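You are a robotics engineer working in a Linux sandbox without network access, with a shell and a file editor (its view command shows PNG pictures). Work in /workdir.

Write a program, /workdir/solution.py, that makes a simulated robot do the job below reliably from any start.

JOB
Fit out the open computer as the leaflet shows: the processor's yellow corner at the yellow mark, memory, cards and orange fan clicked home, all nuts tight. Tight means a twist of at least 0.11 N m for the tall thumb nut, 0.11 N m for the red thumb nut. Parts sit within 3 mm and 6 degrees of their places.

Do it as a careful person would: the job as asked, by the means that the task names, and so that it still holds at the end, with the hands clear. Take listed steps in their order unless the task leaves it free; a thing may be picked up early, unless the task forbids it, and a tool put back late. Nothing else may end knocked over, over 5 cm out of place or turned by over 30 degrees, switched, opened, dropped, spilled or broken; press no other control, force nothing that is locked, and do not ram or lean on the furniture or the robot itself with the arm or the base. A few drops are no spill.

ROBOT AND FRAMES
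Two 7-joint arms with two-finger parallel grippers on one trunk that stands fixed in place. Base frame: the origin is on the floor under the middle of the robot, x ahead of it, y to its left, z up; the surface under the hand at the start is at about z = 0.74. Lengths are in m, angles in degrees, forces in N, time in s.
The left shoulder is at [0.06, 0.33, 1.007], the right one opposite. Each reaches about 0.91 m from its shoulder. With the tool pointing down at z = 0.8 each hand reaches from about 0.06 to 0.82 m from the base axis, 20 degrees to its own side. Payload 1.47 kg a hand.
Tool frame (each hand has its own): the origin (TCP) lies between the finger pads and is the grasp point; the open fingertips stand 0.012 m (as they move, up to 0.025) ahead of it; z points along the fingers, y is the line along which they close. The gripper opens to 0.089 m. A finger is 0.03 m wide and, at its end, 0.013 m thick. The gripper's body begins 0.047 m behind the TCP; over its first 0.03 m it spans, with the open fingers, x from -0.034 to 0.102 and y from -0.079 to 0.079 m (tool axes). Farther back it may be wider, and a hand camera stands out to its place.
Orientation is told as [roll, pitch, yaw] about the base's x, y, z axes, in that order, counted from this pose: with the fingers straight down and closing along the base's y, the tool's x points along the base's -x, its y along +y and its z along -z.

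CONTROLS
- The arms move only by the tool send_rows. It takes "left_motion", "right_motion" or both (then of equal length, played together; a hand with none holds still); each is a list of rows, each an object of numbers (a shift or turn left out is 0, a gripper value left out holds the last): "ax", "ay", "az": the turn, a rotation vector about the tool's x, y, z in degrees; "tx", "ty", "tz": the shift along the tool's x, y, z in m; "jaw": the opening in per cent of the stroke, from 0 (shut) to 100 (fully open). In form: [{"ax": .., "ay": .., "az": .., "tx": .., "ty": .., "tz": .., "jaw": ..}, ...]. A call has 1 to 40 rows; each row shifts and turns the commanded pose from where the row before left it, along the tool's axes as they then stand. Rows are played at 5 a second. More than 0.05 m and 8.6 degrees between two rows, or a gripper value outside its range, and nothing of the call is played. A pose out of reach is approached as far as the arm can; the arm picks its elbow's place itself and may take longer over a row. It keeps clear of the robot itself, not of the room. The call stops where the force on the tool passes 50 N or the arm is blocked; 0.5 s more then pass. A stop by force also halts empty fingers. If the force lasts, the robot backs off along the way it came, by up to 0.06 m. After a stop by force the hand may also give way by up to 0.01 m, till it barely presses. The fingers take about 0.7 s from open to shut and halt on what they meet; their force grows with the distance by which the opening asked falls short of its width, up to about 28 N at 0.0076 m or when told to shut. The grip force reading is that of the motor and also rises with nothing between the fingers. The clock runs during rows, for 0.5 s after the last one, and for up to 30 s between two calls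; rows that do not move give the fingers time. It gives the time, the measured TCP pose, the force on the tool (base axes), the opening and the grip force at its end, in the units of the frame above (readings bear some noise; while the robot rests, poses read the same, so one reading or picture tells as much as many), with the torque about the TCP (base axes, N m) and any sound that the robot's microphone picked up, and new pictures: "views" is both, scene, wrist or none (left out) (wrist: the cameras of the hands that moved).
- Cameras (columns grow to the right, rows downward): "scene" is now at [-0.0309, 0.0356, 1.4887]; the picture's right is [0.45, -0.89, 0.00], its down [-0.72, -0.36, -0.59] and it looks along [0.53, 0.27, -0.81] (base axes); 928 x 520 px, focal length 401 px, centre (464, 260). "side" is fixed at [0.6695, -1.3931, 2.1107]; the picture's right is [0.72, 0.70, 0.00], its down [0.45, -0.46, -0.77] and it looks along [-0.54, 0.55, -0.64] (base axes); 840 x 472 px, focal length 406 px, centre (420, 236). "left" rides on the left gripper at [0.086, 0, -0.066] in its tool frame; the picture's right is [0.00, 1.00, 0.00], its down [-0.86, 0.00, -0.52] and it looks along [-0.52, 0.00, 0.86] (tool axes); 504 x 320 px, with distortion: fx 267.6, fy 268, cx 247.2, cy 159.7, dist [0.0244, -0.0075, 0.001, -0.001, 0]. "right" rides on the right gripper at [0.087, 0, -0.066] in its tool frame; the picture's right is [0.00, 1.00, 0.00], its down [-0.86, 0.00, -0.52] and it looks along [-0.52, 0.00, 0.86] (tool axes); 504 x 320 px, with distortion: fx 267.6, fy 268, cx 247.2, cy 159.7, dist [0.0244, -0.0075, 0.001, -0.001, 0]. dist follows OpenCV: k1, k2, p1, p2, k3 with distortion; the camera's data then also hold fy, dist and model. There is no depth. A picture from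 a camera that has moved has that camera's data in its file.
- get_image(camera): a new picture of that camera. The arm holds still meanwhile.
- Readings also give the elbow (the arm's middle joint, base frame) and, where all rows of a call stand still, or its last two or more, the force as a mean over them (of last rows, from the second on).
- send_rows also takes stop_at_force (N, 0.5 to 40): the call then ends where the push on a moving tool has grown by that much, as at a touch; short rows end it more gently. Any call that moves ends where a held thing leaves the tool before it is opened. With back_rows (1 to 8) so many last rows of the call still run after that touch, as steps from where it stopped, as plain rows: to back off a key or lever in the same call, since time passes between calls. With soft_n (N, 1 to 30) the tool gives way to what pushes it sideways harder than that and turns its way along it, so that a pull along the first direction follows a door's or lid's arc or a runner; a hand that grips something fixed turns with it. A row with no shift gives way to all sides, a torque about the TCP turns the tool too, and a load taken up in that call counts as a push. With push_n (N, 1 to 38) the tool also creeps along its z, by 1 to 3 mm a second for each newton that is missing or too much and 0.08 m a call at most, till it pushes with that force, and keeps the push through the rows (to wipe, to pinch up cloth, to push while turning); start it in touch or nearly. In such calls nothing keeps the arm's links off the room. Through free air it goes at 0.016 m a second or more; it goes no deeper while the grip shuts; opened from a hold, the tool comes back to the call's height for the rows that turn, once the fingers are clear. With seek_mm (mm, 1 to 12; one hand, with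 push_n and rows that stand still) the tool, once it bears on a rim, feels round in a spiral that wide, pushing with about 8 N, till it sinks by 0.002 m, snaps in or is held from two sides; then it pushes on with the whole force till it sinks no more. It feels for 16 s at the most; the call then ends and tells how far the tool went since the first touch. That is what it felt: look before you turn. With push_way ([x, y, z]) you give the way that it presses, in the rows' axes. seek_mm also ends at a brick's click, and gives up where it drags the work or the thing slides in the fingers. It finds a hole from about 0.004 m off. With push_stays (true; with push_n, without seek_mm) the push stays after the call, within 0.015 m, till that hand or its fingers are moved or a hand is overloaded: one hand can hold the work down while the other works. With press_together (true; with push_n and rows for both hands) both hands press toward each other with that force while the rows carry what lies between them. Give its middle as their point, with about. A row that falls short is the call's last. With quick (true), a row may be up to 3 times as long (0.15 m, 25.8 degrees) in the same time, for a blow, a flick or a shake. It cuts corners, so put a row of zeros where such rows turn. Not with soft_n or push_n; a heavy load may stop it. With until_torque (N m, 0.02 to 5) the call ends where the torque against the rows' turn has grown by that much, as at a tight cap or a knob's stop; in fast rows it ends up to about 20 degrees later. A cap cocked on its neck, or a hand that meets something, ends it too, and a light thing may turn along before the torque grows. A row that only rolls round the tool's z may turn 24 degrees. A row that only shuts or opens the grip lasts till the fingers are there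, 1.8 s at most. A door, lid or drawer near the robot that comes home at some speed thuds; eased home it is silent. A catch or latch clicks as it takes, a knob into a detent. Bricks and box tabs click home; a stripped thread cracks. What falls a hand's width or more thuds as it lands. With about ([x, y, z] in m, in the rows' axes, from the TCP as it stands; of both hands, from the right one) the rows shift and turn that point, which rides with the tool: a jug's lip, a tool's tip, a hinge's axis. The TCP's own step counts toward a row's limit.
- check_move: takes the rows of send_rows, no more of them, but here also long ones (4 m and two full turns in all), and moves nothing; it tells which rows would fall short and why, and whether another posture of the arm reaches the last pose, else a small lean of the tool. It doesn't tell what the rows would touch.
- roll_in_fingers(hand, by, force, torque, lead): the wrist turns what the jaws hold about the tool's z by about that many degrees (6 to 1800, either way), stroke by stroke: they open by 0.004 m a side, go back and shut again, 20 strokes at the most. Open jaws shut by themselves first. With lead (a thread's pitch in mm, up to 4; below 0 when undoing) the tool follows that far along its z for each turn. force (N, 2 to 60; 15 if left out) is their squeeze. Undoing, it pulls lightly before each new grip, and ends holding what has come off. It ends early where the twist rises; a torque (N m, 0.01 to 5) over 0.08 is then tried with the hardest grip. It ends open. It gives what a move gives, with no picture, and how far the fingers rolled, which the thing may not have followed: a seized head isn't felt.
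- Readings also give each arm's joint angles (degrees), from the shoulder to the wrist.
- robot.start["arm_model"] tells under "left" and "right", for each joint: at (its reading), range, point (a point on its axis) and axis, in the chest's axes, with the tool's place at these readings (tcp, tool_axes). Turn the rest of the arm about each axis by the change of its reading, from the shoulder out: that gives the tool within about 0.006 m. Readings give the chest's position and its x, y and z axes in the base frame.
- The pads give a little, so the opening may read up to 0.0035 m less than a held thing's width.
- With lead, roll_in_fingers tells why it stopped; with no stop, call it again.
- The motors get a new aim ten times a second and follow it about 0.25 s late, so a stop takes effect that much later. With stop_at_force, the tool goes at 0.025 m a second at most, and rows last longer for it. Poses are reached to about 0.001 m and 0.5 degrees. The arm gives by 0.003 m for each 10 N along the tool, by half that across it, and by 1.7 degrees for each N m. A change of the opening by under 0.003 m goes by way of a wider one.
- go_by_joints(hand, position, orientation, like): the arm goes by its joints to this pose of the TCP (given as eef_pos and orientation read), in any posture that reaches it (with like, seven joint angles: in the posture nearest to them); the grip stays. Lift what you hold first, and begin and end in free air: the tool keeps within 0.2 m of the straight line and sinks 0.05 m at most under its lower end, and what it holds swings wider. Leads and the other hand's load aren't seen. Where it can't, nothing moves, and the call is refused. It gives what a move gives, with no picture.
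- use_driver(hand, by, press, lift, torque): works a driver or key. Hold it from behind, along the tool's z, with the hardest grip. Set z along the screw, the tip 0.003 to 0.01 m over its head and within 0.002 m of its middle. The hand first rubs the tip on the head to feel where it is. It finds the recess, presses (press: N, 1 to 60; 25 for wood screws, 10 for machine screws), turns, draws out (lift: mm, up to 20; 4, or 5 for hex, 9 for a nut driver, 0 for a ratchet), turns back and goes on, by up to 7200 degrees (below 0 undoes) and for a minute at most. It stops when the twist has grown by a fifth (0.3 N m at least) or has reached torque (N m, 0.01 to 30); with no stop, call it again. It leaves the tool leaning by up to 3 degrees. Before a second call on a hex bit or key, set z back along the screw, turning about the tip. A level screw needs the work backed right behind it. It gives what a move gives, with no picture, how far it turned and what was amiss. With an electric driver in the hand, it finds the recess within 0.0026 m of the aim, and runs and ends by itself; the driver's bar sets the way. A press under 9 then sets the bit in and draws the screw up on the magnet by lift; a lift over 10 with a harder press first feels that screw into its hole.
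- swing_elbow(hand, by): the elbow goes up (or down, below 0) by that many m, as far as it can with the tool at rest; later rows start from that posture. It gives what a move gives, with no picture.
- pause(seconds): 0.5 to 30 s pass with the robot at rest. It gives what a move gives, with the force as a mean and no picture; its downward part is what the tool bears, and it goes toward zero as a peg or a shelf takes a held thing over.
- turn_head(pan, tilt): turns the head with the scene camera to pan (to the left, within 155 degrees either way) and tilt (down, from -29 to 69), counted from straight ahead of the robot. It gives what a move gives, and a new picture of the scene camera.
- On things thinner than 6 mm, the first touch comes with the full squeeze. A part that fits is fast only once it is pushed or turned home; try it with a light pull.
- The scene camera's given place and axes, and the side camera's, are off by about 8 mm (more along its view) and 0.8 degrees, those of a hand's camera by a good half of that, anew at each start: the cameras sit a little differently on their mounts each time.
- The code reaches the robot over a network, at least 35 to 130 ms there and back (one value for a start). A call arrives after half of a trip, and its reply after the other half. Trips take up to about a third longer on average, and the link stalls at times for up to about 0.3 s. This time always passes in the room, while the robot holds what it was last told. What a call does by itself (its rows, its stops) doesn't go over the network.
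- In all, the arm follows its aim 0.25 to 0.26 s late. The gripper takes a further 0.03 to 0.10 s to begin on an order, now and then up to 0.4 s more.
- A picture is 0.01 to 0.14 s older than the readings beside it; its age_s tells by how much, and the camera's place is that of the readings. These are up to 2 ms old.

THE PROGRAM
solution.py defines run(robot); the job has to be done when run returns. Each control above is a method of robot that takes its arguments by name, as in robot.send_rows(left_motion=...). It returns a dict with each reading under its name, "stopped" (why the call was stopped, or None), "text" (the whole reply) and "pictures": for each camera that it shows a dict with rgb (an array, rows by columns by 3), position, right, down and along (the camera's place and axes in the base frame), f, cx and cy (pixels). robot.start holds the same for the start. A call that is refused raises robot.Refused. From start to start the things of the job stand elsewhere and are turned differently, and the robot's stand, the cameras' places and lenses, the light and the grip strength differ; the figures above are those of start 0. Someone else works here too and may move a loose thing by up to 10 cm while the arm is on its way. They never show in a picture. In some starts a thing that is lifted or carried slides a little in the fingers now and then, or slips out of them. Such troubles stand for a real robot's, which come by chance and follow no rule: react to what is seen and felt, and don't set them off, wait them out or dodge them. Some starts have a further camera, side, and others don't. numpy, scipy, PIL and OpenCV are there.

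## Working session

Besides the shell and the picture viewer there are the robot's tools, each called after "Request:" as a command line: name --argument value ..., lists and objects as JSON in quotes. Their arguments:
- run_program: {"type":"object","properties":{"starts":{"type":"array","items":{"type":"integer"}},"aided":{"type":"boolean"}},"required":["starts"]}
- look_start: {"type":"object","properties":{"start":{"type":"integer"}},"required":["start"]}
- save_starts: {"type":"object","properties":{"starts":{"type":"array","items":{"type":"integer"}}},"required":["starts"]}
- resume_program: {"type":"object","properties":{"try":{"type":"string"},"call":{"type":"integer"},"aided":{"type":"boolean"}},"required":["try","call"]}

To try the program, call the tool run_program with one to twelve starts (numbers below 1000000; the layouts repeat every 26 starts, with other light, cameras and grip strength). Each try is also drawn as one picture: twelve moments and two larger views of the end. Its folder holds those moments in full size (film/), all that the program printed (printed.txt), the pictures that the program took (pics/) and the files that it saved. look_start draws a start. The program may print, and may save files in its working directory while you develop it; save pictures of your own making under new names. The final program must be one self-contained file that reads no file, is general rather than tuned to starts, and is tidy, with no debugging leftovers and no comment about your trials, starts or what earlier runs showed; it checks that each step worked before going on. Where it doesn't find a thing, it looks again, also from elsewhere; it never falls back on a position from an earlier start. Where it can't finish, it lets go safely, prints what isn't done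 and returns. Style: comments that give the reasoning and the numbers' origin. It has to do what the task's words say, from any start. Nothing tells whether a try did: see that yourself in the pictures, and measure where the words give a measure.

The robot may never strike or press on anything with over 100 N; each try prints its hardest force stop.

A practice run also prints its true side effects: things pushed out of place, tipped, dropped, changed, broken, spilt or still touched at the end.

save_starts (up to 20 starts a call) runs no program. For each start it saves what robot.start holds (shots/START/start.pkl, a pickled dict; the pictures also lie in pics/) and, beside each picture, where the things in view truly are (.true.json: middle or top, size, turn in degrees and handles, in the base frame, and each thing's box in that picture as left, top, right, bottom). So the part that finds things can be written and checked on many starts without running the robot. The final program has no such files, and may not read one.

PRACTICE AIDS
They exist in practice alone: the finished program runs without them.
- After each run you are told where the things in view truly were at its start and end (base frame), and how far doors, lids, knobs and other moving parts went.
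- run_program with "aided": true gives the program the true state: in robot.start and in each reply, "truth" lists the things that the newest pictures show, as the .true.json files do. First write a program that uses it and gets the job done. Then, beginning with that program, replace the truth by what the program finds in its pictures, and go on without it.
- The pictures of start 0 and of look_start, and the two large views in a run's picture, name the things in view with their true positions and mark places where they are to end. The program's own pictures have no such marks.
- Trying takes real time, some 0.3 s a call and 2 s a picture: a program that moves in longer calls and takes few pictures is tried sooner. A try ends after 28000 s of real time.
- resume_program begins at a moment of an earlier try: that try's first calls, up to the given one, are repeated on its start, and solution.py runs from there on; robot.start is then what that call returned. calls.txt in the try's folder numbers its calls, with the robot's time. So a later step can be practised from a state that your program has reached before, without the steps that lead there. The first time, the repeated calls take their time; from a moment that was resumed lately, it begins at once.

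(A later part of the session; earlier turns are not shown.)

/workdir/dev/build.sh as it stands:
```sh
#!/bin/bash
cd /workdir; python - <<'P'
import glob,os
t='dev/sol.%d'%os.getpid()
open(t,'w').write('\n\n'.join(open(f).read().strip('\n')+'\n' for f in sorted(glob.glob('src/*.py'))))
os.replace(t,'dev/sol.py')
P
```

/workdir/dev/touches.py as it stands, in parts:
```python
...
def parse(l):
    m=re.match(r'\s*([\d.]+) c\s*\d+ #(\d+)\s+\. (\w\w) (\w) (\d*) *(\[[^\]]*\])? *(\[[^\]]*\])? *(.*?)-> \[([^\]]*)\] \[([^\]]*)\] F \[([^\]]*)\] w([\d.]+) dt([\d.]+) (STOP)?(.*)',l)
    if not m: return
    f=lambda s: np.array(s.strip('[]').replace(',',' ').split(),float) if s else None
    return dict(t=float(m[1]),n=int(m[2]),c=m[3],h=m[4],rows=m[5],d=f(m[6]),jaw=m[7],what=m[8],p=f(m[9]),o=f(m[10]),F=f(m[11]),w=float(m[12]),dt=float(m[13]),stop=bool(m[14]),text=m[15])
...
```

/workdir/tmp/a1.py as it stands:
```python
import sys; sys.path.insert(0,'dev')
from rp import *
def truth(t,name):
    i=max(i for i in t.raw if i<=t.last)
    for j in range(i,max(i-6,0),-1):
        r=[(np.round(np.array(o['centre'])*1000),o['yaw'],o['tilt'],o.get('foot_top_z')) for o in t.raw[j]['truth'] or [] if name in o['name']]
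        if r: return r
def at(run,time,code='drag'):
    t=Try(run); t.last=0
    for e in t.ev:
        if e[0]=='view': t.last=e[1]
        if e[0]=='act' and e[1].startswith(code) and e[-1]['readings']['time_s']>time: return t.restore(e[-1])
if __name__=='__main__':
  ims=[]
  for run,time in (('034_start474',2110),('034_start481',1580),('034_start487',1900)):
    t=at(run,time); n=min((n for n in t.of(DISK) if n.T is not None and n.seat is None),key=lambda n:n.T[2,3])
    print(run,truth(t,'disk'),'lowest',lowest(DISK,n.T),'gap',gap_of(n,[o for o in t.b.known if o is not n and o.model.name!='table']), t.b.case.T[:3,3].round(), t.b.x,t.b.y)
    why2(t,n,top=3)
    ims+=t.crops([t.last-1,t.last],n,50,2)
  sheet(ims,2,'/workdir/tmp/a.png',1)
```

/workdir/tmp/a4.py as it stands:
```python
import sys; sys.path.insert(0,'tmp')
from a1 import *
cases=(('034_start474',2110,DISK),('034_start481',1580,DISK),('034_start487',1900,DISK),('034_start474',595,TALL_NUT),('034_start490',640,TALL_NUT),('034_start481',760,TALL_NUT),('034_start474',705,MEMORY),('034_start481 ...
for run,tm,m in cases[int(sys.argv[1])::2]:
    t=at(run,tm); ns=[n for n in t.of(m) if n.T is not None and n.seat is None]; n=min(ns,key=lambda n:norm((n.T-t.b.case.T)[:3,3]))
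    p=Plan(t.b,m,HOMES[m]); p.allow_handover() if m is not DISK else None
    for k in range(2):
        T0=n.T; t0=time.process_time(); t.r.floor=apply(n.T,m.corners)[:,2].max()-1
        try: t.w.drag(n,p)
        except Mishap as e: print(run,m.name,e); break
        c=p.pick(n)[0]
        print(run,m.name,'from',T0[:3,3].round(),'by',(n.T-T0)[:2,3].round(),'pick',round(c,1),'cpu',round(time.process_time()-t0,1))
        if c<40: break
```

```bash
cd /workdir && tail -n 30 tmp/dry0.txt tmp/dry1.txt | cut -c1-220; ps aux | grep -c "fake.py"; dev/build.sh; wc -l dev/sol.py
```

```text
==> tmp/dry0.txt <==
2 cpu 74 t 1644 go 69  proc:L3i heat:Li tall:L15v15 tall:Li tall:L45v45 tall:Li oran:Li memo:L15i15 memo:L15i15 netw:Li grap:Li case:Li case:Li disk:Li disk:Li disk:L45i45 clam:Li red:R15v15 red:Li red:L45v45 red:Li powe
12 cpu 47 t 1569 go 68  proc:R15v15 proc:Li heat:L30i30 tall:Li tall:Li oran:Li memo:L15i15 memo:L15i15 netw:Li grap:Li case:Li case:Li disk:Li disk:Li disk:L15i15 clam:Li red:Li red:R30v30 red:Li powe:Li
17 cpu 111 t 1707 go 75  proc:Rv proc:Li heat:Li tall:Li tall:Li oran:Li memo:L15i15 memo:L15i15 netw:L1>R46i45 grap:L>R45i30 case:Li case:L4i disk:Li disk:Li disk:L30i30 clam:Li red:L15v15 red:Li red:R45v45 red:Li powe:
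23 cpu 60 t 1545 go 60  proc:R30v30 proc:Li heat:Li tall:Li tall:L15v15 tall:Li oran:Li memo:L15i15 memo:L15i15 netw:Li grap:Li[missing] FAIL(case fan)  FAIL(case fan)  disk:L1i disk:L2i disk:L14i15 clam:Li red:L30v30 re
6 cpu 70 t 1606 go 60  proc:L41v30 proc:Li heat:Li tall:Li tall:L15v15 tall:Li oran:Li memo:Li memo:L15i15 netw:Li grap:Li case:Li case:Li disk:Li disk:Li disk:Li clam:Li red:Ri red:L15v15 red:Li powe:Li
8 cpu 89 t 1638 go 63  proc:R15v15 proc:Li heat:Li tall:L15v15 tall:Li tall:L15v15 tall:Li oran:Li memo:Li memo:L16i15 netw:L11>R46i15 grap:Li case:Li case:Li disk:Li disk:Li disk:Li clam:Li red:Li red:Li powe:Li
9 cpu 78 t 1575 go 57  proc:Li heat:Li tall:Li tall:L30v30 tall:Li oran:Li memo:L15i15 memo:Li netw:Li grap:Li case:Li case:Li disk:Li disk:Li disk:L15i15 clam:Li red:L30v30 red:Li red:L30v30 red:Li powe:Li

==> tmp/dry1.txt <==
18 cpu 113 t 1590 go 57  proc:L15v15 proc:Li heat:Li tall:Li tall:L30v30 tall:Li oran:Li memo:L15i15 memo:L15i15 netw:L11i grap:L9>R46i15 case:Li case:Li disk:Li disk:Li disk:Li clam:Li red:L5i red:L5i powe:Li
16 cpu 82 t 1597 go 58  proc:Li heat:Li tall:Li tall:Li oran:Li memo:L15i15 memo:L15i15 netw:L5>R46i30 grap:Li case:Li case:Li disk:Li disk:Li disk:Li clam:Li red:L15v15 red:Li red:L15v15 red:Li powe:Li
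19 cpu 75 t 1608 go 65  proc:L14i heat:Li tall:Li tall:L30v30 tall:Li oran:Li memo:Li memo:L15i15 netw:L30>R61i15 grap:Li case:Li case:Li disk:Li disk:Li disk:L1i clam:Li red:Li red:L15v15 red:Li powe:Li
20 cpu 71 t 1652 go 63  proc:Rv proc:Li heat:Li tall:Li tall:L15v15 tall:Li oran:Li memo:Li memo:L15i15 netw:Li grap:Li case:Li case:Li disk:Li disk:Li disk:Li clam:Li red:L30v30 red:Li red:R45v45 red:Li powe:Li
21 cpu 94 t 1573 go 61 [missing] FAIL(processor)  heat:Li tall:Li tall:R15v15 tall:Li oran:Li memo:L15i15 memo:L15i15 netw:L>R46i45 grap:Li case:Li case:L15i15 disk:Li disk:Li disk:Li clam:Li red:R15v15 red:Li red:L15v15
22 cpu 93 t 1599 go 61  proc:Rv proc:Li heat:Li tall:Li tall:Li oran:Li memo:Li memo:Li netw:L23i30 grap:Li case:Li case:Li disk:Li disk:L2i disk:L2i clam:Li red:Li red:R30>L74v30 red:Li powe:Li
3
2461 dev/sol.py
```

```bash
cd /workdir && ps aux | grep "fake.py" | cut -c1-150; pkill -f fake.py; (timeout 200 python3 dev/fake.py 7 2>&1 | tail -3 | cut -c1-300) & (timeout 200 python3 tmp/a4.py 1 2>&1 | tail -8 | cut -c1-200); wait; python3 -m pyflakes dev/sol.py 2>&1 | head
```

```text
agent     8626  0.0  0.0   4320  2636 ?        S    01:46   0:00 grep fake.py
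7 cpu 85 t 1681 go 70  proc:L45v45 proc:Li heat:Li tall:Li tall:L60v60 tall:Li oran:Li memo:L15i15 memo:L15i15 netw:Li grap:Li case:Li case:Li disk:Li disk:Li disk:Li clam:Li red:R15v15 red:Li red:L45v45 red:Li powe:Li
034_start481 disk drive from [605. 235. 745.] by [ 0. 60.] pick inf cpu 1.9
034_start481 disk drive from [606. 295. 745.] by [ 0. 60.] pick inf cpu 1.9
034_start474 tall thumb nut from [610. 167. 767.] by [  8. -29.] pick 40.6 cpu 14.2
034_start474 tall thumb nut from [618. 138. 767.] by [ -0. -12.] pick 32.2 cpu 14.1
034_start481 tall thumb nut from [559.  65. 747.] by [ -0. -60.] pick 12.1 cpu 16.7
034_start481 memory stick from [432. 362. 778.] by [-100.    1.] pick 25.1 cpu 2.7
031_start371 processor from [ 847. -128.  742.] by [-12.   2.] pick 26.9 cpu 1.6
python3.13: No module named pyflakes
```

```bash
cd /workdir && cat dev/sol.py dev/hooks.py > solution.py && python3 -c "import ast;ast.parse(open('solution.py').read())" && cp -r src /tmp/src_035
```

```text
(no output)
```

Request:
run_program --starts '[500,501,502,503,504,505,506,507,508,509,510,511]'

```text
start 500: the program ran to its end; ended at 2811 s after 990 calls; force stops 0; side effects: pc board tipped; picture: runs/035_start500/film.png
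truly, at the start (base frame, m): open computer case middle [0.487, 0.242, 0.787], turned -90.0 degrees; processor middle [0.562, -0.141, 0.758], turned 148.0 degrees; heat sink middle [0.489, -0.008, 0.757], turned 0.0 degrees; disk drive middle [0.57, 0.529, 0.787], turned -85.0 degrees; disk drive middle [0.612, 0.533, 0.787], turned -85.0 degrees; disk drive middle [0.653, 0.536, 0.787], turned -85.0 degrees; clamp bar middle [0.33, 0.498, 0.745], turned 84.0 degrees; case fan middle [0.347, 0.017, 0.77], turned -81.0 degrees; case fan middle [0.373, -0.033, 0.77], turned -90.0 degrees; power supply middle [0.387, -0.148, 0.781], turned 57.0 degrees; tall thumb nut middle [0.773, 0.073, 0.763], turned 93.0 degrees; tall thumb nut middle [0.581, -0.019, 0.763], turned 36.0 degrees; orange fan middle [0.547, -0.103, 0.749], turned -101.0 degrees; memory stick middle [0.403, 0.513, 0.768], turned 5.0 degrees; memory stick middle [0.444, 0.517, 0.768], turned 5.0 degrees; graphics card middle [0.521, 0.532, 0.784], turned -85.0 degrees
truly, at the end (base frame, m): open computer case middle [0.487, 0.242, 0.787], turned -90.0 degrees; processor middle [0.496, 0.322, 0.757], turned -90.0 degrees; heat sink middle [0.496, 0.322, 0.777], turned -90.0 degrees; disk drive middle [0.557, 0.146, 0.782], turned 90.0 degrees; disk drive middle [0.533, 0.147, 0.782], turned -90.0 degrees; disk drive middle [0.58, 0.146, 0.782], turned 90.0 degrees; clamp bar middle [0.556, 0.175, 0.822], turned 180.0 degrees; case fan middle [0.395, 0.122, 0.777], turned -90.0 degrees; case fan middle [0.471, 0.121, 0.777], turned 90.0 degrees; power supply middle [0.589, 0.322, 0.788], turned -90.0 degrees; tall thumb nut middle [0.496, 0.373, 0.79], turned 21.0 degrees; tall thumb nut middle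 [0.495, 0.273, 0.79], turned 55.0 degrees; orange fan middle [0.496, 0.322, 0.8], turned 90.0 degrees; memory stick middle [0.495, 0.244, 0.771], turned -90.0 degrees; memory stick middle [0.495, 0.22, 0.771], turned 90.0 degrees; graphics card middle [0.413, 0.331, 0.786], turned -91.0 degrees
t 2811 cpu 699 views 314 proc:L29 v30 proc:L0 i0 press heat:L0 i0 tall:L0 i0 s tall:L30 v30 tall:L0 i0 s s s oran:L0 i0 memo:L15 i15 memo:L15 i15 netw:L0 i0 grap:L0 i0 [1125 graphics card met something above its place] held? i0 case:L0 i0 case:L0 i0 disk:L0 i0 disk:L0 i0 disk:L0 i0 clam:L0 i0 red :R0 i0 [1520 red thumb nut is not on its stud] held? i1 [1585 red thumb nut did not catch its thread] held? v9 red :L0 i0 s red :L15 v15 red :L0 i0 [1913 case is not where it was] held? i1 [1961 case is not where it was] i1 [1987 case is not where it was] held? v1 red :L0 i0 [2134 case is not where it was] i0 [2161 case is not where it was] held? i1 [2262 red thumb nut is not on its stud] held? i0 [2295 case is not where it was] v0 red :L0 i0 [2382 case is not where it was] i0 [2448 case is not where it was] i0 [2472 case is not where it was] i0 s s s powe:L0 i0 [2805 All parts are in their places and all nuts are tight

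start 501: the program ran to its end; ended at 2401 s after 858 calls; force stops 0; side effects: none; picture: runs/035_start501/film.png
truly, at the start (base frame, m): open computer case middle [0.516, 0.26, 0.787], turned -86.0 degrees; processor middle [0.806, -0.097, 0.742], turned 139.0 degrees; heat sink middle [0.564, 0.003, 0.757], turned -6.0 degrees; disk drive middle [0.603, 0.544, 0.787], turned -88.0 degrees; disk drive middle [0.645, 0.546, 0.787], turned -88.0 degrees; disk drive middle [0.687, 0.547, 0.787], turned -88.0 degrees; clamp bar middle [0.389, 0.594, 0.745], turned -89.0 degrees; case fan middle [0.413, 0.017, 0.77], turned 44.0 degrees; case fan middle [0.401, -0.057, 0.77], turned -96.0 degrees; power supply middle [0.493, -0.151, 0.781], turned 70.0 degrees; tall thumb nut middle [0.701, 0.154, 0.763], turned -23.0 degrees; tall thumb nut middle [0.896, 0.083, 0.763], turned -168.0 degrees; orange fan middle [0.592, -0.105, 0.749], turned -75.0 degrees; memory stick middle [0.435, 0.539, 0.768], turned 2.0 degrees; memory stick middle [0.477, 0.541, 0.768], turned 2.0 degrees; graphics card middle [0.554, 0.551, 0.784], turned -88.0 degrees
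truly, at the end (base frame, m): open computer case middle [0.516, 0.259, 0.787], turned -86.0 degrees; processor middle [0.518, 0.34, 0.757], turned -86.0 degrees; heat sink middle [0.518, 0.34, 0.777], turned 95.0 degrees; disk drive middle [0.594, 0.17, 0.782], turned 94.0 degrees; disk drive middle [0.57, 0.169, 0.782], turned 95.0 degrees; disk drive middle [0.617, 0.172, 0.782], turned 95.0 degrees; clamp bar middle [0.592, 0.198, 0.822], turned 4.0 degrees; case fan middle [0.51, 0.137, 0.777], turned -86.0 degrees; case fan middle [0.434, 0.131, 0.777], turned 94.0 degrees; power supply middle [0.612, 0.348, 0.788], turned 94.0 degrees; tall thumb nut middle [0.522, 0.29, 0.79], turned -40.0 degrees; tall thumb nut middle [0.514, 0.39, 0.79], turned 155.0 degrees; orange fan middle [0.518, 0.34, 0.8], turned 5.0 degrees; memory stick middle [0.524, 0.261, 0.771], turned -86.0 degrees; memory stick middle [0.526, 0.238, 0.771], turned 94.0 degrees; graphics card middle [0.435, 0.341, 0.786], turned -86.0 degrees
t 2401 cpu 446 views 276 proc:L45 v45 proc:L0 i0 press heat:L0 i0 [339 heat sink slipped out of fingers] heat:L0 i0 tall:L0 i0 s drag [622 fingers cannot get at tall thumb nut] drag [628 fingers cannot get at tall thumb nut] drag [633 fingers cannot get at tall thumb nut] tall:L60 v60 tall:L0 [722 tall thumb nut slipped out of fingers] tall:L0 [766 tall thumb nut slipped out of fingers] tall:L0 [814 tall thumb nut slipped out of fingers] tall:L0 i0 s s s oran:L0 i0 memo:L15 i15 memo:L15 i15 netw:L0 i0 grap:L0 i0 case:L0 i0 [1355 case fan slipped out of fingers] case:L0 i0 case:L0 v0 case:L0 v0 case:L60 [1567 there is no free way for arm] case:L45 i45 disk:L0 i0 disk:L0 i0 disk:L0 i0 clam:L0 i0 red :R15 v15 red :L0 i0 s red :L45 v45 red :L0 i0 s s s powe:L0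 i0 [2395 All parts are in their places and all nuts are tight.]

start 502: the program ran to its end; ended at 2330 s after 842 calls; force stops 0; side effects: none; picture: runs/035_start502/film.png
truly, at the start (base frame, m): open computer case middle [0.452, 0.229, 0.787], turned -89.0 degrees; processor middle [0.736, -0.125, 0.742], turned 100.0 degrees; heat sink middle [0.548, 0.006, 0.757], turned -9.0 degrees; disk drive middle [0.575, 0.505, 0.787], turned -89.0 degrees; disk drive middle [0.618, 0.506, 0.787], turned -89.0 degrees; disk drive middle [0.659, 0.507, 0.787], turned -89.0 degrees; clamp bar middle [0.346, 0.503, 0.745], turned -74.0 degrees; case fan middle [0.391, 0.024, 0.77], turned -101.0 degrees; case fan middle [0.365, -0.026, 0.77], turned -90.0 degrees; power supply middle [0.428, -0.137, 0.781], turned 63.0 degrees; tall thumb nut middle [0.731, 0.039, 0.763], turned 56.0 degrees; tall thumb nut middle [0.746, 0.081, 0.763], turned -167.0 degrees; orange fan middle [0.561, -0.094, 0.749], turned -100.0 degrees; memory stick middle [0.408, 0.502, 0.768], turned 1.0 degrees; memory stick middle [0.45, 0.503, 0.768], turned 1.0 degrees; graphics card middle [0.527, 0.512, 0.784], turned -89.0 degrees
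truly, at the end (base frame, m): open computer case middle [0.452, 0.229, 0.787], turned -89.0 degrees; heat sink middle [0.458, 0.31, 0.777], turned -89.0 degrees; disk drive middle [0.499, 0.135, 0.782], turned -89.0 degrees; disk drive middle [0.547, 0.136, 0.782], turned 91.0 degrees; disk drive middle [0.523, 0.136, 0.782], turned -89.0 degrees; clamp bar middle [0.523, 0.164, 0.822], turned -179.0 degrees; case fan middle [0.361, 0.107, 0.777], turned 91.0 degrees; case fan middle [0.438, 0.107, 0.777], turned 91.0 degrees; power supply middle [0.553, 0.312, 0.788], turned 91.0 degrees; tall thumb nut middle [0.459, 0.26, 0.79], turned 7.0 degrees; orange fan middle [0.458, 0.31, 0.8], turned -179.0 degrees; memory stick middle [0.46, 0.207, 0.771], turned 91.0 degrees; memory stick middle [0.46, 0.231, 0.771], turned -89.0 degrees; graphics card middle [0.376, 0.316, 0.786], turned -89.0 degrees; network card middle [0.331, 0.352, 0.786], turned -89.0 degrees; red thumb nut middle [0.475, 0.163, 0.837], turned -36.0 degrees
t 2330 cpu 447 views 270 proc:R15 v15 proc:L0 i0 press heat:L0 [330 heat sink slipped out of fingers] heat:L15 i15 tall:L15 v15 tall:L0 i0 [496 tall thumb nut slipped out of fingers] tall:L4 v36 tall:L15 v15 tall:L0 i0 s tall:L24 [862 tall thumb nut slipped out of fingers] tall:L24 v60 tall:L0 i0 s s s oran:L0 i0 memo:L15 [1256 memory stick slipped out of fingers] memo:L15 i15 memo:L15 i15 netw:L11 >R46 i15 grap:L0 i0 case:L0 i0 case:L0 i0 disk:L0 i0 disk:L0 i0 disk:L1 i0 clam:L0 i0 red :L0 i0 s red :L0 i0 s s s powe:L0 i0 [2323 All parts are in their places and all nuts are tight.]

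start 503: the program ran to its end; ended at 1935 s after 667 calls; force stops 0; side effects: none; picture: runs/035_start503/film.png
truly, at the start (base frame, m): open computer case middle [0.514, 0.287, 0.787], turned -84.0 degrees; processor middle [0.655, -0.022, 0.742], turned -168.0 degrees; heat sink middle [0.592, 0.045, 0.757], turned -3.0 degrees; disk drive middle [0.62, 0.585, 0.787], turned -93.0 degrees; disk drive middle [0.662, 0.583, 0.787], turned -93.0 degrees; disk drive middle [0.704, 0.581, 0.787], turned -93.0 degrees; clamp bar middle [0.388, 0.628, 0.745], turned -101.0 degrees; case fan middle [0.457, 0.076, 0.77], turned -98.0 degrees; case fan middle [0.412, 0.022, 0.77], turned -87.0 degrees; power supply middle [0.446, -0.075, 0.781], turned 146.0 degrees; tall thumb nut middle [0.714, 0.067, 0.763], turned -153.0 degrees; tall thumb nut middle [0.807, 0.046, 0.773], turned -159.0 degrees; orange fan middle [0.602, -0.045, 0.749], turned -61.0 degrees; memory stick middle [0.452, 0.594, 0.768], turned -3.0 degrees; memory stick middle [0.494, 0.592, 0.768], turned -3.0 degrees; graphics card middle [0.572, 0.596, 0.784], turned -93.0 degrees
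truly, at the end (base frame, m): open computer case middle [0.514, 0.287, 0.787], turned -84.0 degrees; heat sink middle [0.513, 0.368, 0.777], turned 96.0 degrees; disk drive middle [0.593, 0.2, 0.782], turned 96.0 degrees; disk drive middle [0.569, 0.198, 0.782], turned 96.0 degrees; disk drive middle [0.617, 0.203, 0.782], turned 96.0 degrees; clamp bar middle [0.59, 0.228, 0.822], turned -174.0 degrees; case fan middle [0.434, 0.157, 0.777], turned 96.0 degrees; case fan middle [0.511, 0.165, 0.777], turned -84.0 degrees; power supply middle [0.607, 0.379, 0.788], turned 96.0 degrees; tall thumb nut middle [0.519, 0.318, 0.79], turned -168.0 degrees; tall thumb nut middle [0.509, 0.418, 0.79], turned 37.0 degrees; orange fan middle [0.513, 0.368, 0.8], turned -174.0 degrees; memory stick middle [0.522, 0.289, 0.771], turned -84.0 degrees; memory stick middle [0.524, 0.265, 0.771], turned 96.0 degrees; graphics card middle [0.431, 0.367, 0.786], turned -84.0 degrees; network card middle [0.383, 0.399, 0.786], turned -84.0 degrees
t 1935 cpu 352 views 214 proc:L0 i0 press heat:L0 i0 tall:L0 i0 s tall:L30 v30 tall:L0 i0 s s s oran:L0 i0 memo:L15 i15 memo:L15 i15 netw:L0 i0 grap:L0 i0 case:L0 i0 case:L0 i0 disk:L0 i0 disk:L0 i0 disk:L15 i15 clam:L0 i0 red :L30 v30 red :L0 i0 s red :L30 v30 red :L0 i0 s s s powe:L0 i0 [1933 All parts are in their places and all nuts are tight.]

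start 504: the program ran to its end; ended at 2269 s after 810 calls; force stops 0; side effects: none; picture: runs/035_start504/film.png
truly, at the start (base frame, m): open computer case middle [0.434, 0.297, 0.787], turned -90.0 degrees; processor middle [0.651, -0.063, 0.748], turned -180.0 degrees; heat sink middle [0.735, 0.009, 0.757], turned 2.0 degrees; disk drive middle [0.515, 0.567, 0.787], turned -91.0 degrees; disk drive middle [0.557, 0.567, 0.787], turned -91.0 degrees; disk drive middle [0.599, 0.566, 0.787], turned -91.0 degrees; clamp bar middle [0.28, 0.548, 0.745], turned -83.0 degrees; case fan middle [0.456, 0.07, 0.77], turned 139.0 degrees; case fan middle [0.341, 0.033, 0.77], turned -113.0 degrees; power supply middle [0.355, -0.04, 0.781], turned -8.0 degrees; tall thumb nut middle [0.615, 0.12, 0.773], turned -90.0 degrees; tall thumb nut middle [0.543, 0.029, 0.763], turned -175.0 degrees; orange fan middle [0.507, -0.037, 0.749], turned -99.0 degrees; memory stick middle [0.347, 0.569, 0.768], turned -1.0 degrees; memory stick middle [0.389, 0.569, 0.768], turned -1.0 degrees; graphics card middle [0.503, 0.663, 0.755], turned 1.0 degrees
truly, at the end (base frame, m): open computer case middle [0.434, 0.297, 0.787], turned -90.0 degrees; processor middle [0.443, 0.377, 0.757], turned -90.0 degrees; heat sink middle [0.443, 0.378, 0.777], turned -90.0 degrees; disk drive middle [0.527, 0.202, 0.782], turned 90.0 degrees; disk drive middle [0.479, 0.202, 0.782], turned 90.0 degrees; disk drive middle [0.503, 0.202, 0.782], turned 89.0 degrees; clamp bar middle [0.504, 0.23, 0.822], turned -180.0 degrees; case fan middle [0.341, 0.177, 0.777], turned -91.0 degrees; case fan middle [0.417, 0.176, 0.777], turned -90.0 degrees; power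 supply middle [0.536, 0.377, 0.788], turned 90.0 degrees; tall thumb nut middle [0.443, 0.427, 0.79], turned 107.0 degrees; tall thumb nut middle [0.442, 0.327, 0.79], turned -118.0 degrees; orange fan middle [0.443, 0.378, 0.8], turned 179.0 degrees; memory stick middle [0.441, 0.274, 0.771], turned 89.0 degrees; memory stick middle [0.442, 0.298, 0.771], turned -91.0 degrees; graphics card middle [0.36, 0.385, 0.786], turned -90.0 degrees
t 2269 cpu 445 views 261 proc:L15 [174 processor stands otherwise than it did] proc:L15 [190 processor stands otherwise than it did] proc:L0 [205 processor is not where it was] drag proc:R0 v0 [321 processor slipped out of fingers] proc:L30 v30 proc:L0 i0 press heat:L15 i15 tall:L0 i0 s tall:L0 i0 s s s oran:L0 i0 memo:L15 i15 memo:L0 i0 netw:L0 [1198 network card slipped out of fingers] netw:L12 >R55 i30 grap:L60 >R55 i15 [1419 graphics card met something above its place] held? i15 case:L0 i0 case:L0 i0 disk:L0 i0 disk:L1 i0 disk:L2 i0 clam:L0 i0 red :L0 i0 s red :L0 i0 s s s powe:L0 i0 [2263 All parts are in their places and all nuts are tight.]

start 505: the program ran to its end; ended at 1885 s after 633 calls; force stops 0; side effects: none; picture: runs/035_start505/film.png
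truly, at the start (base frame, m): open computer case middle [0.474, 0.33, 0.787], turned -92.0 degrees; processor middle [0.735, -0.045, 0.742], turned -155.0 degrees; heat sink middle [0.531, 0.113, 0.757], turned 2.0 degrees; disk drive middle [0.569, 0.607, 0.787], turned -91.0 degrees; disk drive middle [0.611, 0.607, 0.787], turned -91.0 degrees; disk drive middle [0.653, 0.606, 0.787], turned -91.0 degrees; clamp bar middle [0.43, 0.773, 0.745], turned 107.0 degrees; case fan middle [0.366, 0.117, 0.77], turned -87.0 degrees; case fan middle [0.391, 0.035, 0.77], turned -71.0 degrees; power supply middle [0.49, -0.018, 0.781], turned 89.0 degrees; tall thumb nut middle [0.772, 0.115, 0.763], turned 23.0 degrees; tall thumb nut middle [0.728, 0.178, 0.763], turned -135.0 degrees; orange fan middle [0.571, 0.008, 0.749], turned -92.0 degrees; memory stick middle [0.401, 0.61, 0.768], turned -1.0 degrees; memory stick middle [0.443, 0.609, 0.768], turned -1.0 degrees; graphics card middle [0.52, 0.616, 0.784], turned -91.0 degrees
truly, at the end (base frame, m): open computer case middle [0.474, 0.33, 0.787], turned -92.0 degrees; processor middle [0.485, 0.409, 0.757], turned -92.0 degrees; heat sink middle [0.484, 0.409, 0.777], turned 88.0 degrees; disk drive middle [0.541, 0.232, 0.782], turned 88.0 degrees; disk drive middle [0.517, 0.233, 0.782], turned 88.0 degrees; disk drive middle [0.564, 0.231, 0.782], turned 88.0 degrees; clamp bar middle [0.542, 0.26, 0.822], turned 178.0 degrees; case fan middle [0.454, 0.209, 0.777], turned 88.0 degrees; case fan middle [0.378, 0.211, 0.777], turned -92.0 degrees; power supply middle [0.579, 0.407, 0.788], turned 88.0 degrees; tall thumb nut middle [0.486, 0.46, 0.79], turned 5.0 degrees; tall thumb nut middle [0.483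, 0.36, 0.79], turned -147.0 degrees; orange fan middle [0.484, 0.409, 0.8], turned 178.0 degrees; memory stick middle [0.482, 0.331, 0.771], turned -92.0 degrees; memory stick middle [0.481, 0.307, 0.771], turned 88.0 degrees; graphics card middle [0.402, 0.42, 0.786], turned -92.0 degrees
t 1885 cpu 295 views 201 proc:L30 v30 proc:L0 i0 press heat:L0 i0 tall:L0 i0 s tall:L15 v15 tall:L0 i0 s s s oran:L0 i0 memo:L15 i15 memo:L15 i15 netw:L0 i0 grap:L0 i0 case:L0 i0 case:L0 i0 disk:L0 i0 disk:L0 i0 disk:L0 i0 clam:L0 i0 red :L0 i0 s red :L15 v15 red :L0 i0 s s s powe:L0 i0 [1880 All parts are in their places and all nuts are tight.]

start 506: the program ran to its end; ended at 2047 s after 722 calls; force stops 0; side effects: none; picture: runs/035_start506/film.png
truly, at the start (base frame, m): open computer case middle [0.516, 0.297, 0.787], turned -96.0 degrees; processor middle [0.71, -0.101, 0.742], turned 180.0 degrees; heat sink middle [0.85, 0.075, 0.757], turned 82.0 degrees; disk drive middle [0.618, 0.585, 0.787], turned -94.0 degrees; disk drive middle [0.66, 0.582, 0.787], turned -94.0 degrees; disk drive middle [0.702, 0.578, 0.787], turned -94.0 degrees; clamp bar middle [0.393, 0.585, 0.745], turned -81.0 degrees; case fan middle [0.409, 0.081, 0.77], turned -102.0 degrees; case fan middle [0.489, 0.082, 0.77], turned -85.0 degrees; power supply middle [0.432, -0.055, 0.781], turned -163.0 degrees; tall thumb nut middle [0.706, 0.129, 0.773], turned -138.0 degrees; tall thumb nut middle [0.575, 0.081, 0.763], turned 26.0 degrees; orange fan middle [0.584, -0.011, 0.749], turned -134.0 degrees; memory stick middle [0.451, 0.598, 0.768], turned -4.0 degrees; memory stick middle [0.493, 0.595, 0.768], turned -4.0 degrees; graphics card middle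 [0.57, 0.596, 0.784], turned -94.0 degrees
truly, at the end (base frame, m): open computer case middle [0.516, 0.297, 0.787], turned -96.0 degrees; heat sink middle [0.531, 0.376, 0.777], turned -96.0 degrees; disk drive middle [0.577, 0.195, 0.782], turned -96.0 degrees; disk drive middle [0.553, 0.199, 0.782], turned 84.0 degrees; disk drive middle [0.6, 0.194, 0.782], turned -96.0 degrees; clamp bar middle [0.579, 0.223, 0.822], turned 175.0 degrees; case fan middle [0.488, 0.177, 0.777], turned 84.0 degrees; case fan middle [0.413, 0.185, 0.777], turned -96.0 degrees; power supply middle [0.624, 0.367, 0.788], turned 84.0 degrees; tall thumb nut middle [0.527, 0.326, 0.79], turned -65.0 degrees; tall thumb nut middle [0.536, 0.426, 0.79], turned 65.0 degrees; orange fan middle [0.531, 0.376, 0.8], turned -6.0 degrees; memory stick middle [0.524, 0.298, 0.771], turned -96.0 degrees; memory stick middle [0.521, 0.274, 0.771], turned 84.0 degrees; graphics card middle [0.45, 0.392, 0.786], turned -96.0 degrees; network card middle [0.41, 0.432, 0.786], turned -95.0 degrees
t 2047 cpu 332 views 231 proc:R15 v15 proc:L0 i0 press heat:L30 i30 tall:L0 [401 tall thumb nut is not where it was] tall:L0 i0 s tall:L31 v60 tall:L0 i0 s s s oran:L0 i0 memo:L15 i15 memo:L15 i15 netw:L0 i0 [1125 network card met something above its place] held? i0 grap:L0 i0 case:L0 i0 case:L0 i0 disk:L0 i0 disk:L1 i0 disk:L14 i15 clam:L0 i0 red :L0 i0 s red :R30 v30 red :L0 i0 s s s powe:L0 i0 [2041 All parts are in their places and all nuts are tight.]

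start 507: the program ran to its end; ended at 2125 s after 742 calls; force stops 0; side effects: none; picture: runs/035_start507/film.png
truly, at the start (base frame, m): open computer case middle [0.428, 0.24, 0.787], turned -90.0 degrees; processor middle [0.677, -0.123, 0.742], turned -134.0 degrees; heat sink middle [0.505, 0.029, 0.757], turned -1.0 degrees; disk drive middle [0.517, 0.522, 0.787], turned -84.0 degrees; disk drive middle [0.559, 0.526, 0.787], turned -84.0 degrees; disk drive middle [0.601, 0.53, 0.787], turned -84.0 degrees; clamp bar middle [0.288, 0.549, 0.745], turned -92.0 degrees; case fan middle [0.394, 0.004, 0.77], turned -95.0 degrees; case fan middle [0.377, -0.074, 0.77], turned 163.0 degrees; power supply middle [0.497, -0.158, 0.781], turned -3.0 degrees; tall thumb nut middle [0.637, 0.083, 0.773], turned -33.0 degrees; tall thumb nut middle [0.615, -0.014, 0.773], turned -90.0 degrees; orange fan middle [0.488, -0.063, 0.749], turned -15.0 degrees; memory stick middle [0.35, 0.504, 0.768], turned 6.0 degrees; memory stick middle [0.392, 0.508, 0.768], turned 6.0 degrees; graphics card middle [0.468, 0.524, 0.784], turned -84.0 degrees
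truly, at the end (base frame, m): open computer case middle [0.428, 0.24, 0.787], turned -90.0 degrees; heat sink middle [0.436, 0.321, 0.777], turned -90.0 degrees; disk drive middle [0.498, 0.146, 0.782], turned 90.0 degrees; disk drive middle [0.474, 0.145, 0.782], turned 90.0 degrees; disk drive middle [0.522, 0.145, 0.782], turned 89.0 degrees; clamp bar middle [0.497, 0.174, 0.822], turned 0.0 degrees; case fan middle [0.335, 0.12, 0.777], turned 90.0 degrees; case fan middle [0.412, 0.119, 0.777], turned -90.0 degrees; power supply middle [0.53, 0.321, 0.788], turned -90.0 degrees; tall thumb nut middle [0.436, 0.271, 0.79], turned -95.0 degrees; tall thumb nut middle [0.437, 0.371, 0.79], turned 24.0 degrees; orange fan middle [0.436, 0.321, 0.8], turned 180.0 degrees; memory stick middle [0.436, 0.242, 0.771], turned -90.0 degrees; memory stick middle [0.436, 0.218, 0.771], turned 90.0 degrees; graphics card middle [0.354, 0.329, 0.786], turned -90.0 degrees; network card middle [0.31, 0.365, 0.786], turned -90.0 degrees
t 2124 cpu 359 views 239 proc:L15 v15 proc:L0 i0 press heat:L0 i0 tall:L0 i0 s tall:L0 i0 s s s oran:L0 i0 memo:L15 i15 memo:L15 i15 press press press press netw:L15 i15 grap:L0 i0 [1223 graphics card met something above its place] held? i1 case:L0 i0 case:L0 i0 disk:L0 i0 disk:L0 i0 disk:L0 i0 clam:L0 i0 red :L0 i0 s red :L15 v15 red :L0 i0 s s s powe:L0 i0 [2119 All parts are in their places and all nuts are tight.]

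start 508: the program ran to its end; ended at 2295 s after 767 calls; force stops 0; side effects: none; picture: runs/035_start508/film.png
truly, at the start (base frame, m): open computer case middle [0.475, 0.289, 0.787], turned -90.0 degrees; processor middle [0.743, -0.074, 0.742], turned 80.0 degrees; heat sink middle [0.528, 0.068, 0.757], turned -1.0 degrees; disk drive middle [0.548, 0.56, 0.787], turned -95.0 degrees; disk drive middle [0.59, 0.557, 0.787], turned -95.0 degrees; disk drive middle [0.631, 0.553, 0.787], turned -95.0 degrees; clamp bar middle [0.319, 0.624, 0.745], turned -87.0 degrees; case fan middle [0.376, 0.076, 0.77], turned -68.0 degrees; case fan middle [0.351, -0.002, 0.77], turned -104.0 degrees; power supply middle [0.451, -0.103, 0.781], turned -66.0 degrees; tall thumb nut middle [0.728, 0.123, 0.763], turned -64.0 degrees; tall thumb nut middle [0.665, 0.036, 0.773], turned -90.0 degrees; orange fan middle [0.569, -0.017, 0.749], turned -3.0 degrees; memory stick middle [0.38, 0.575, 0.768], turned -5.0 degrees; memory stick middle [0.422, 0.571, 0.768], turned -5.0 degrees; graphics card middle [0.5, 0.572, 0.784], turned -95.0 degrees
truly, at the end (base frame, m): open computer case middle [0.475, 0.29, 0.787], turned -90.0 degrees; heat sink middle [0.483, 0.37, 0.777], turned -90.0 degrees; disk drive middle [0.57, 0.194, 0.782], turned 90.0 degrees; disk drive middle [0.522, 0.195, 0.782], turned 90.0 degrees; disk drive middle [0.546, 0.196, 0.782], turned 90.0 degrees; clamp bar middle [0.545, 0.223, 0.822], turned -180.0 degrees; case fan middle [0.384, 0.168, 0.777], turned -90.0 degrees; case fan middle [0.46, 0.169, 0.777], turned -90.0 degrees; power supply middle [0.578, 0.371, 0.788], turned -90.0 degrees; tall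 thumb nut middle [0.483, 0.42, 0.79], turned -124.0 degrees; tall thumb nut middle [0.483, 0.32, 0.79], turned 106.0 degrees; orange fan middle [0.483, 0.371, 0.8], turned 0.0 degrees; memory stick middle [0.483, 0.291, 0.771], turned -90.0 degrees; memory stick middle [0.483, 0.267, 0.771], turned -90.0 degrees; graphics card middle [0.401, 0.378, 0.786], turned -90.0 degrees; network card middle [0.357, 0.414, 0.786], turned -89.0 degrees
t 2295 cpu 366 views 252 proc:L30 v30 proc:L0 i0 press heat:L0 i0 tall:L0 i0 s tall:L0 i0 s s s oran:L0 i0 memo:L15 [970 memory stick slipped out of fingers] memo:L15 i15 memo:L0 i0 netw:L8 [1114 network card is not where it was] netw:L1 [1178 network card slipped out of fingers] netw:L1 >R48 i30 grap:L0 i0 case:L0 [1361 case fan slipped out of fingers] case:L0 i0 case:L0 i0 press disk:L0 i0 disk:L2 i0 disk:L0 i0 clam:L0 i0 red :L0 i0 s red :L15 v15 red :L0 i0 s s s powe:L0 i0 [2289 All parts are in their places and all nuts are tight.]

start 509: the program ran to its end; ended at 2503 s after 849 calls; force stops 0; side effects: none; picture: runs/035_start509/film.png
truly, at the start (base frame, m): open computer case middle [0.461, 0.251, 0.787], turned -87.0 degrees; processor middle [0.539, -0.095, 0.761], turned 46.0 degrees; heat sink middle [0.559, -0.005, 0.757], turned -163.0 degrees; disk drive middle [0.555, 0.545, 0.787], turned -89.0 degrees; disk drive middle [0.597, 0.545, 0.787], turned -89.0 degrees; disk drive middle [0.639, 0.546, 0.787], turned -89.0 degrees; clamp bar middle [0.338, 0.502, 0.745], turned -84.0 degrees; case fan middle [0.448, -0.029, 0.77], turned -95.0 degrees; case fan middle [0.423, 0.018, 0.77], turned -92.0 degrees; power supply middle [0.402, -0.147, 0.781], turned -64.0 degrees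; tall thumb nut middle [0.644, 0.241, 0.763], turned -40.0 degrees; tall thumb nut middle [0.717, -0.074, 0.763], turned 119.0 degrees; orange fan middle [0.513, -0.103, 0.749], turned -171.0 degrees; memory stick middle [0.387, 0.542, 0.768], turned 1.0 degrees; memory stick middle [0.429, 0.542, 0.768], turned 1.0 degrees; graphics card middle [0.529, 0.681, 0.748], turned 160.0 degrees
truly, at the end (base frame, m): open computer case middle [0.461, 0.25, 0.787], turned -87.0 degrees; processor middle [0.465, 0.331, 0.757], turned -87.0 degrees; heat sink middle [0.465, 0.332, 0.777], turned -87.0 degrees; disk drive middle [0.56, 0.16, 0.782], turned 93.0 degrees; disk drive middle [0.537, 0.16, 0.782], turned 93.0 degrees; disk drive middle [0.513, 0.159, 0.782], turned -87.0 degrees; clamp bar middle [0.535, 0.188, 0.822], turned 3.0 degrees; case fan middle [0.376, 0.124, 0.777], turned 93.0 degrees; case fan middle [0.452, 0.129, 0.777], turned -87.0 degrees; power supply middle [0.559, 0.338, 0.788], turned 93.0 degrees; tall thumb nut middle [0.468, 0.281, 0.79], turned 150.0 degrees; tall thumb nut middle [0.463, 0.381, 0.79], turned -26.0 degrees; orange fan middle [0.465, 0.332, 0.8], turned 93.0 degrees; memory stick middle [0.469, 0.252, 0.771], turned -87.0 degrees; memory stick middle [0.47, 0.228, 0.771], turned 93.0 degrees; graphics card middle [0.382, 0.334, 0.786], turned -87.0 degrees
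t 2503 cpu 540 views 269 proc:L3 [184 fingers did not shut on processor as they should] proc:L3 i0 press heat:L0 i0 tall:L0 i0 s tall:L15 v15 tall:L0 [679 tall thumb nut slipped out of fingers] red :R0 v0 tall:L6 v6 tall:L39 v45 tall:L0 i0 s s s oran:L0 i0 memo:L15 i15 memo:L15 i15 netw:L0 i0 [1402 network card met something above its place] held? i3 [1456 network card did not go in] held? i9 grap:L0 >R46 i15 [1614 graphics card met something above its place] held? i14 [1652 graphics card met something above its place] held? i15 case:L0 i0 case:L0 i0 disk:L0 i0 disk:L0 i0 disk:L0 i0 clam:L0 i0 red :L0 i0 s red :L0 i0 s s s powe:L0 i0 [2496 All parts are in their places and all nuts are tight.]

start 510: the program ran to its end; ended at 2062 s after 730 calls; force stops 0; side effects: none; picture: runs/035_start510/film.png
truly, at the start (base frame, m): open computer case middle [0.469, 0.306, 0.787], turned -96.0 degrees; processor middle [0.581, -0.077, 0.761], turned 59.0 degrees; heat sink middle [0.557, 0.054, 0.757], turned 27.0 degrees; disk drive middle [0.565, 0.58, 0.787], turned -90.0 degrees; disk drive middle [0.607, 0.58, 0.787], turned -90.0 degrees; disk drive middle [0.649, 0.58, 0.787], turned -90.0 degrees; clamp bar middle [0.341, 0.7, 0.745], turned 104.0 degrees; case fan middle [0.436, 0.072, 0.77], turned -79.0 degrees; case fan middle [0.359, 0.034, 0.77], turned -89.0 degrees; power supply middle [0.399, -0.036, 0.781], turned -176.0 degrees; tall thumb nut middle [0.656, 0.192, 0.763], turned -18.0 degrees; tall thumb nut middle [0.654, 0.001, 0.773], turned 179.0 degrees; orange fan middle [0.565, -0.068, 0.749], turned 125.0 degrees; memory stick middle [0.397, 0.58, 0.768], turned 0.0 degrees; memory stick middle [0.439, 0.58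, 0.768], turned 0.0 degrees; graphics card middle [0.516, 0.588, 0.784], turned -90.0 degrees
truly, at the end (base frame, m): open computer case middle [0.469, 0.305, 0.787], turned -96.0 degrees; heat sink middle [0.486, 0.384, 0.777], turned 84.0 degrees; disk drive middle [0.553, 0.202, 0.782], turned -97.0 degrees; disk drive middle [0.529, 0.203, 0.782], turned -96.0 degrees; disk drive middle [0.505, 0.206, 0.782], turned -96.0 degrees; clamp bar middle [0.532, 0.232, 0.822], turned -6.0 degrees; case fan middle [0.441, 0.187, 0.777], turned -96.0 degrees; case fan middle [0.365, 0.194, 0.777], turned 84.0 degrees; power supply middle [0.579, 0.375, 0.788], turned -96.0 degrees; tall thumb nut middle [0.48, 0.335, 0.79], turned -177.0 degrees; tall thumb nut middle [0.491, 0.434, 0.79], turned 128.0 degrees; orange fan middle [0.486, 0.385, 0.8], turned 174.0 degrees; memory stick middle [0.477, 0.306, 0.771], turned -96.0 degrees; memory stick middle [0.475, 0.282, 0.771], turned 84.0 degrees; graphics card middle [0.405, 0.401, 0.786], turned -96.0 degrees; network card middle [0.365, 0.442, 0.786], turned -96.0 degrees
t 2062 cpu 403 views 241 proc:L0 i0 press heat:L0 i0 tall:L0 i0 s tall:L0 i0 s s s oran:L0 i0 memo:L15 i15 memo:L15 i15 netw:L1 >R47 i30 grap:L0 i0 case:L0 i0 case:L0 i0 disk:L0 i0 disk:L0 i0 disk:L1 i0 clam:L0 i0 red :L15 v15 red :L0 i0 s red :L15 v15 red :L0 i0 s s s powe:L0 i0 [2057 All parts are in their places and all nuts are tight.]

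start 511: the program ran to its end; ended at 2192 s after 747 calls; force stops 0; side effects: none; picture: runs/035_start511/film.png
truly, at the start (base frame, m): open computer case middle [0.57, 0.284, 0.787], turned -91.0 degrees; processor middle [0.721, -0.071, 0.748], turned 160.0 degrees; heat sink middle [0.607, 0.052, 0.757], turned -16.0 degrees; disk drive middle [0.669, 0.58, 0.787], turned -89.0 degrees; disk drive middle [0.711, 0.581, 0.787], turned -89.0 degrees; disk drive middle [0.753, 0.581, 0.787], turned -89.0 degrees; clamp bar middle [0.434, 0.544, 0.745], turned 96.0 degrees; case fan middle [0.48, 0.071, 0.77], turned -97.0 degrees; case fan middle [0.483, 0.024, 0.77], turned -91.0 degrees; power supply middle [0.499, -0.084, 0.781], turned -100.0 degrees; tall thumb nut middle [0.76, 0.209, 0.763], turned -42.0 degrees; tall thumb nut middle [0.706, 0.025, 0.763], turned 49.0 degrees; orange fan middle [0.648, -0.054, 0.749], turned -111.0 degrees; memory stick middle [0.501, 0.578, 0.768], turned 1.0 degrees; memory stick middle [0.543, 0.579, 0.768], turned 1.0 degrees; graphics card middle [0.674, 0.72, 0.748], turned 151.0 degrees
truly, at the end (base frame, m): open computer case middle [0.57, 0.284, 0.787], turned -91.0 degrees; processor middle [0.58, 0.364, 0.757], turned -91.0 degrees; heat sink middle [0.579, 0.364, 0.777], turned 89.0 degrees; disk drive middle [0.639, 0.188, 0.782], turned 89.0 degrees; disk drive middle [0.615, 0.188, 0.782], turned -91.0 degrees; disk drive middle [0.662, 0.187, 0.782], turned 89.0 degrees; clamp bar middle [0.639, 0.216, 0.822], turned -1.0 degrees; case fan middle [0.552, 0.163, 0.777], turned 89.0 degrees; case fan middle [0.476, 0.163, 0.777], turned 89.0 degrees; power supply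 middle [0.674, 0.363, 0.788], turned 89.0 degrees; tall thumb nut middle [0.579, 0.314, 0.79], turned 16.0 degrees; tall thumb nut middle [0.581, 0.414, 0.79], turned 102.0 degrees; orange fan middle [0.579, 0.364, 0.8], turned -1.0 degrees; memory stick middle [0.578, 0.261, 0.771], turned 89.0 degrees; memory stick middle [0.578, 0.285, 0.771], turned -91.0 degrees; graphics card middle [0.497, 0.373, 0.786], turned -91.0 degrees
t 2192 cpu 401 views 233 proc:R12 v0 proc:L0 i0 press heat:L0 i0 tall:L0 i0 s tall:L0 i0 s s s oran:L0 i0 memo:L15 i15 memo:L15 i15 netw:L1 >R45 i45 grap:L0 >R45 i30 case:L0 i0 case:L0 i0 disk:L0 i0 disk:L0 i0 disk:L30 i30 [1408 disk drive did not go in] held? i24 [1466 disk drive did not go in] held? i18 clam:L0 i0 red :L15 v15 red :L0 i0 s red :R49 v45 red :L0 i0 s s s powe:L0 i0 [2189 All parts are in their places and all nuts are tight.]
```

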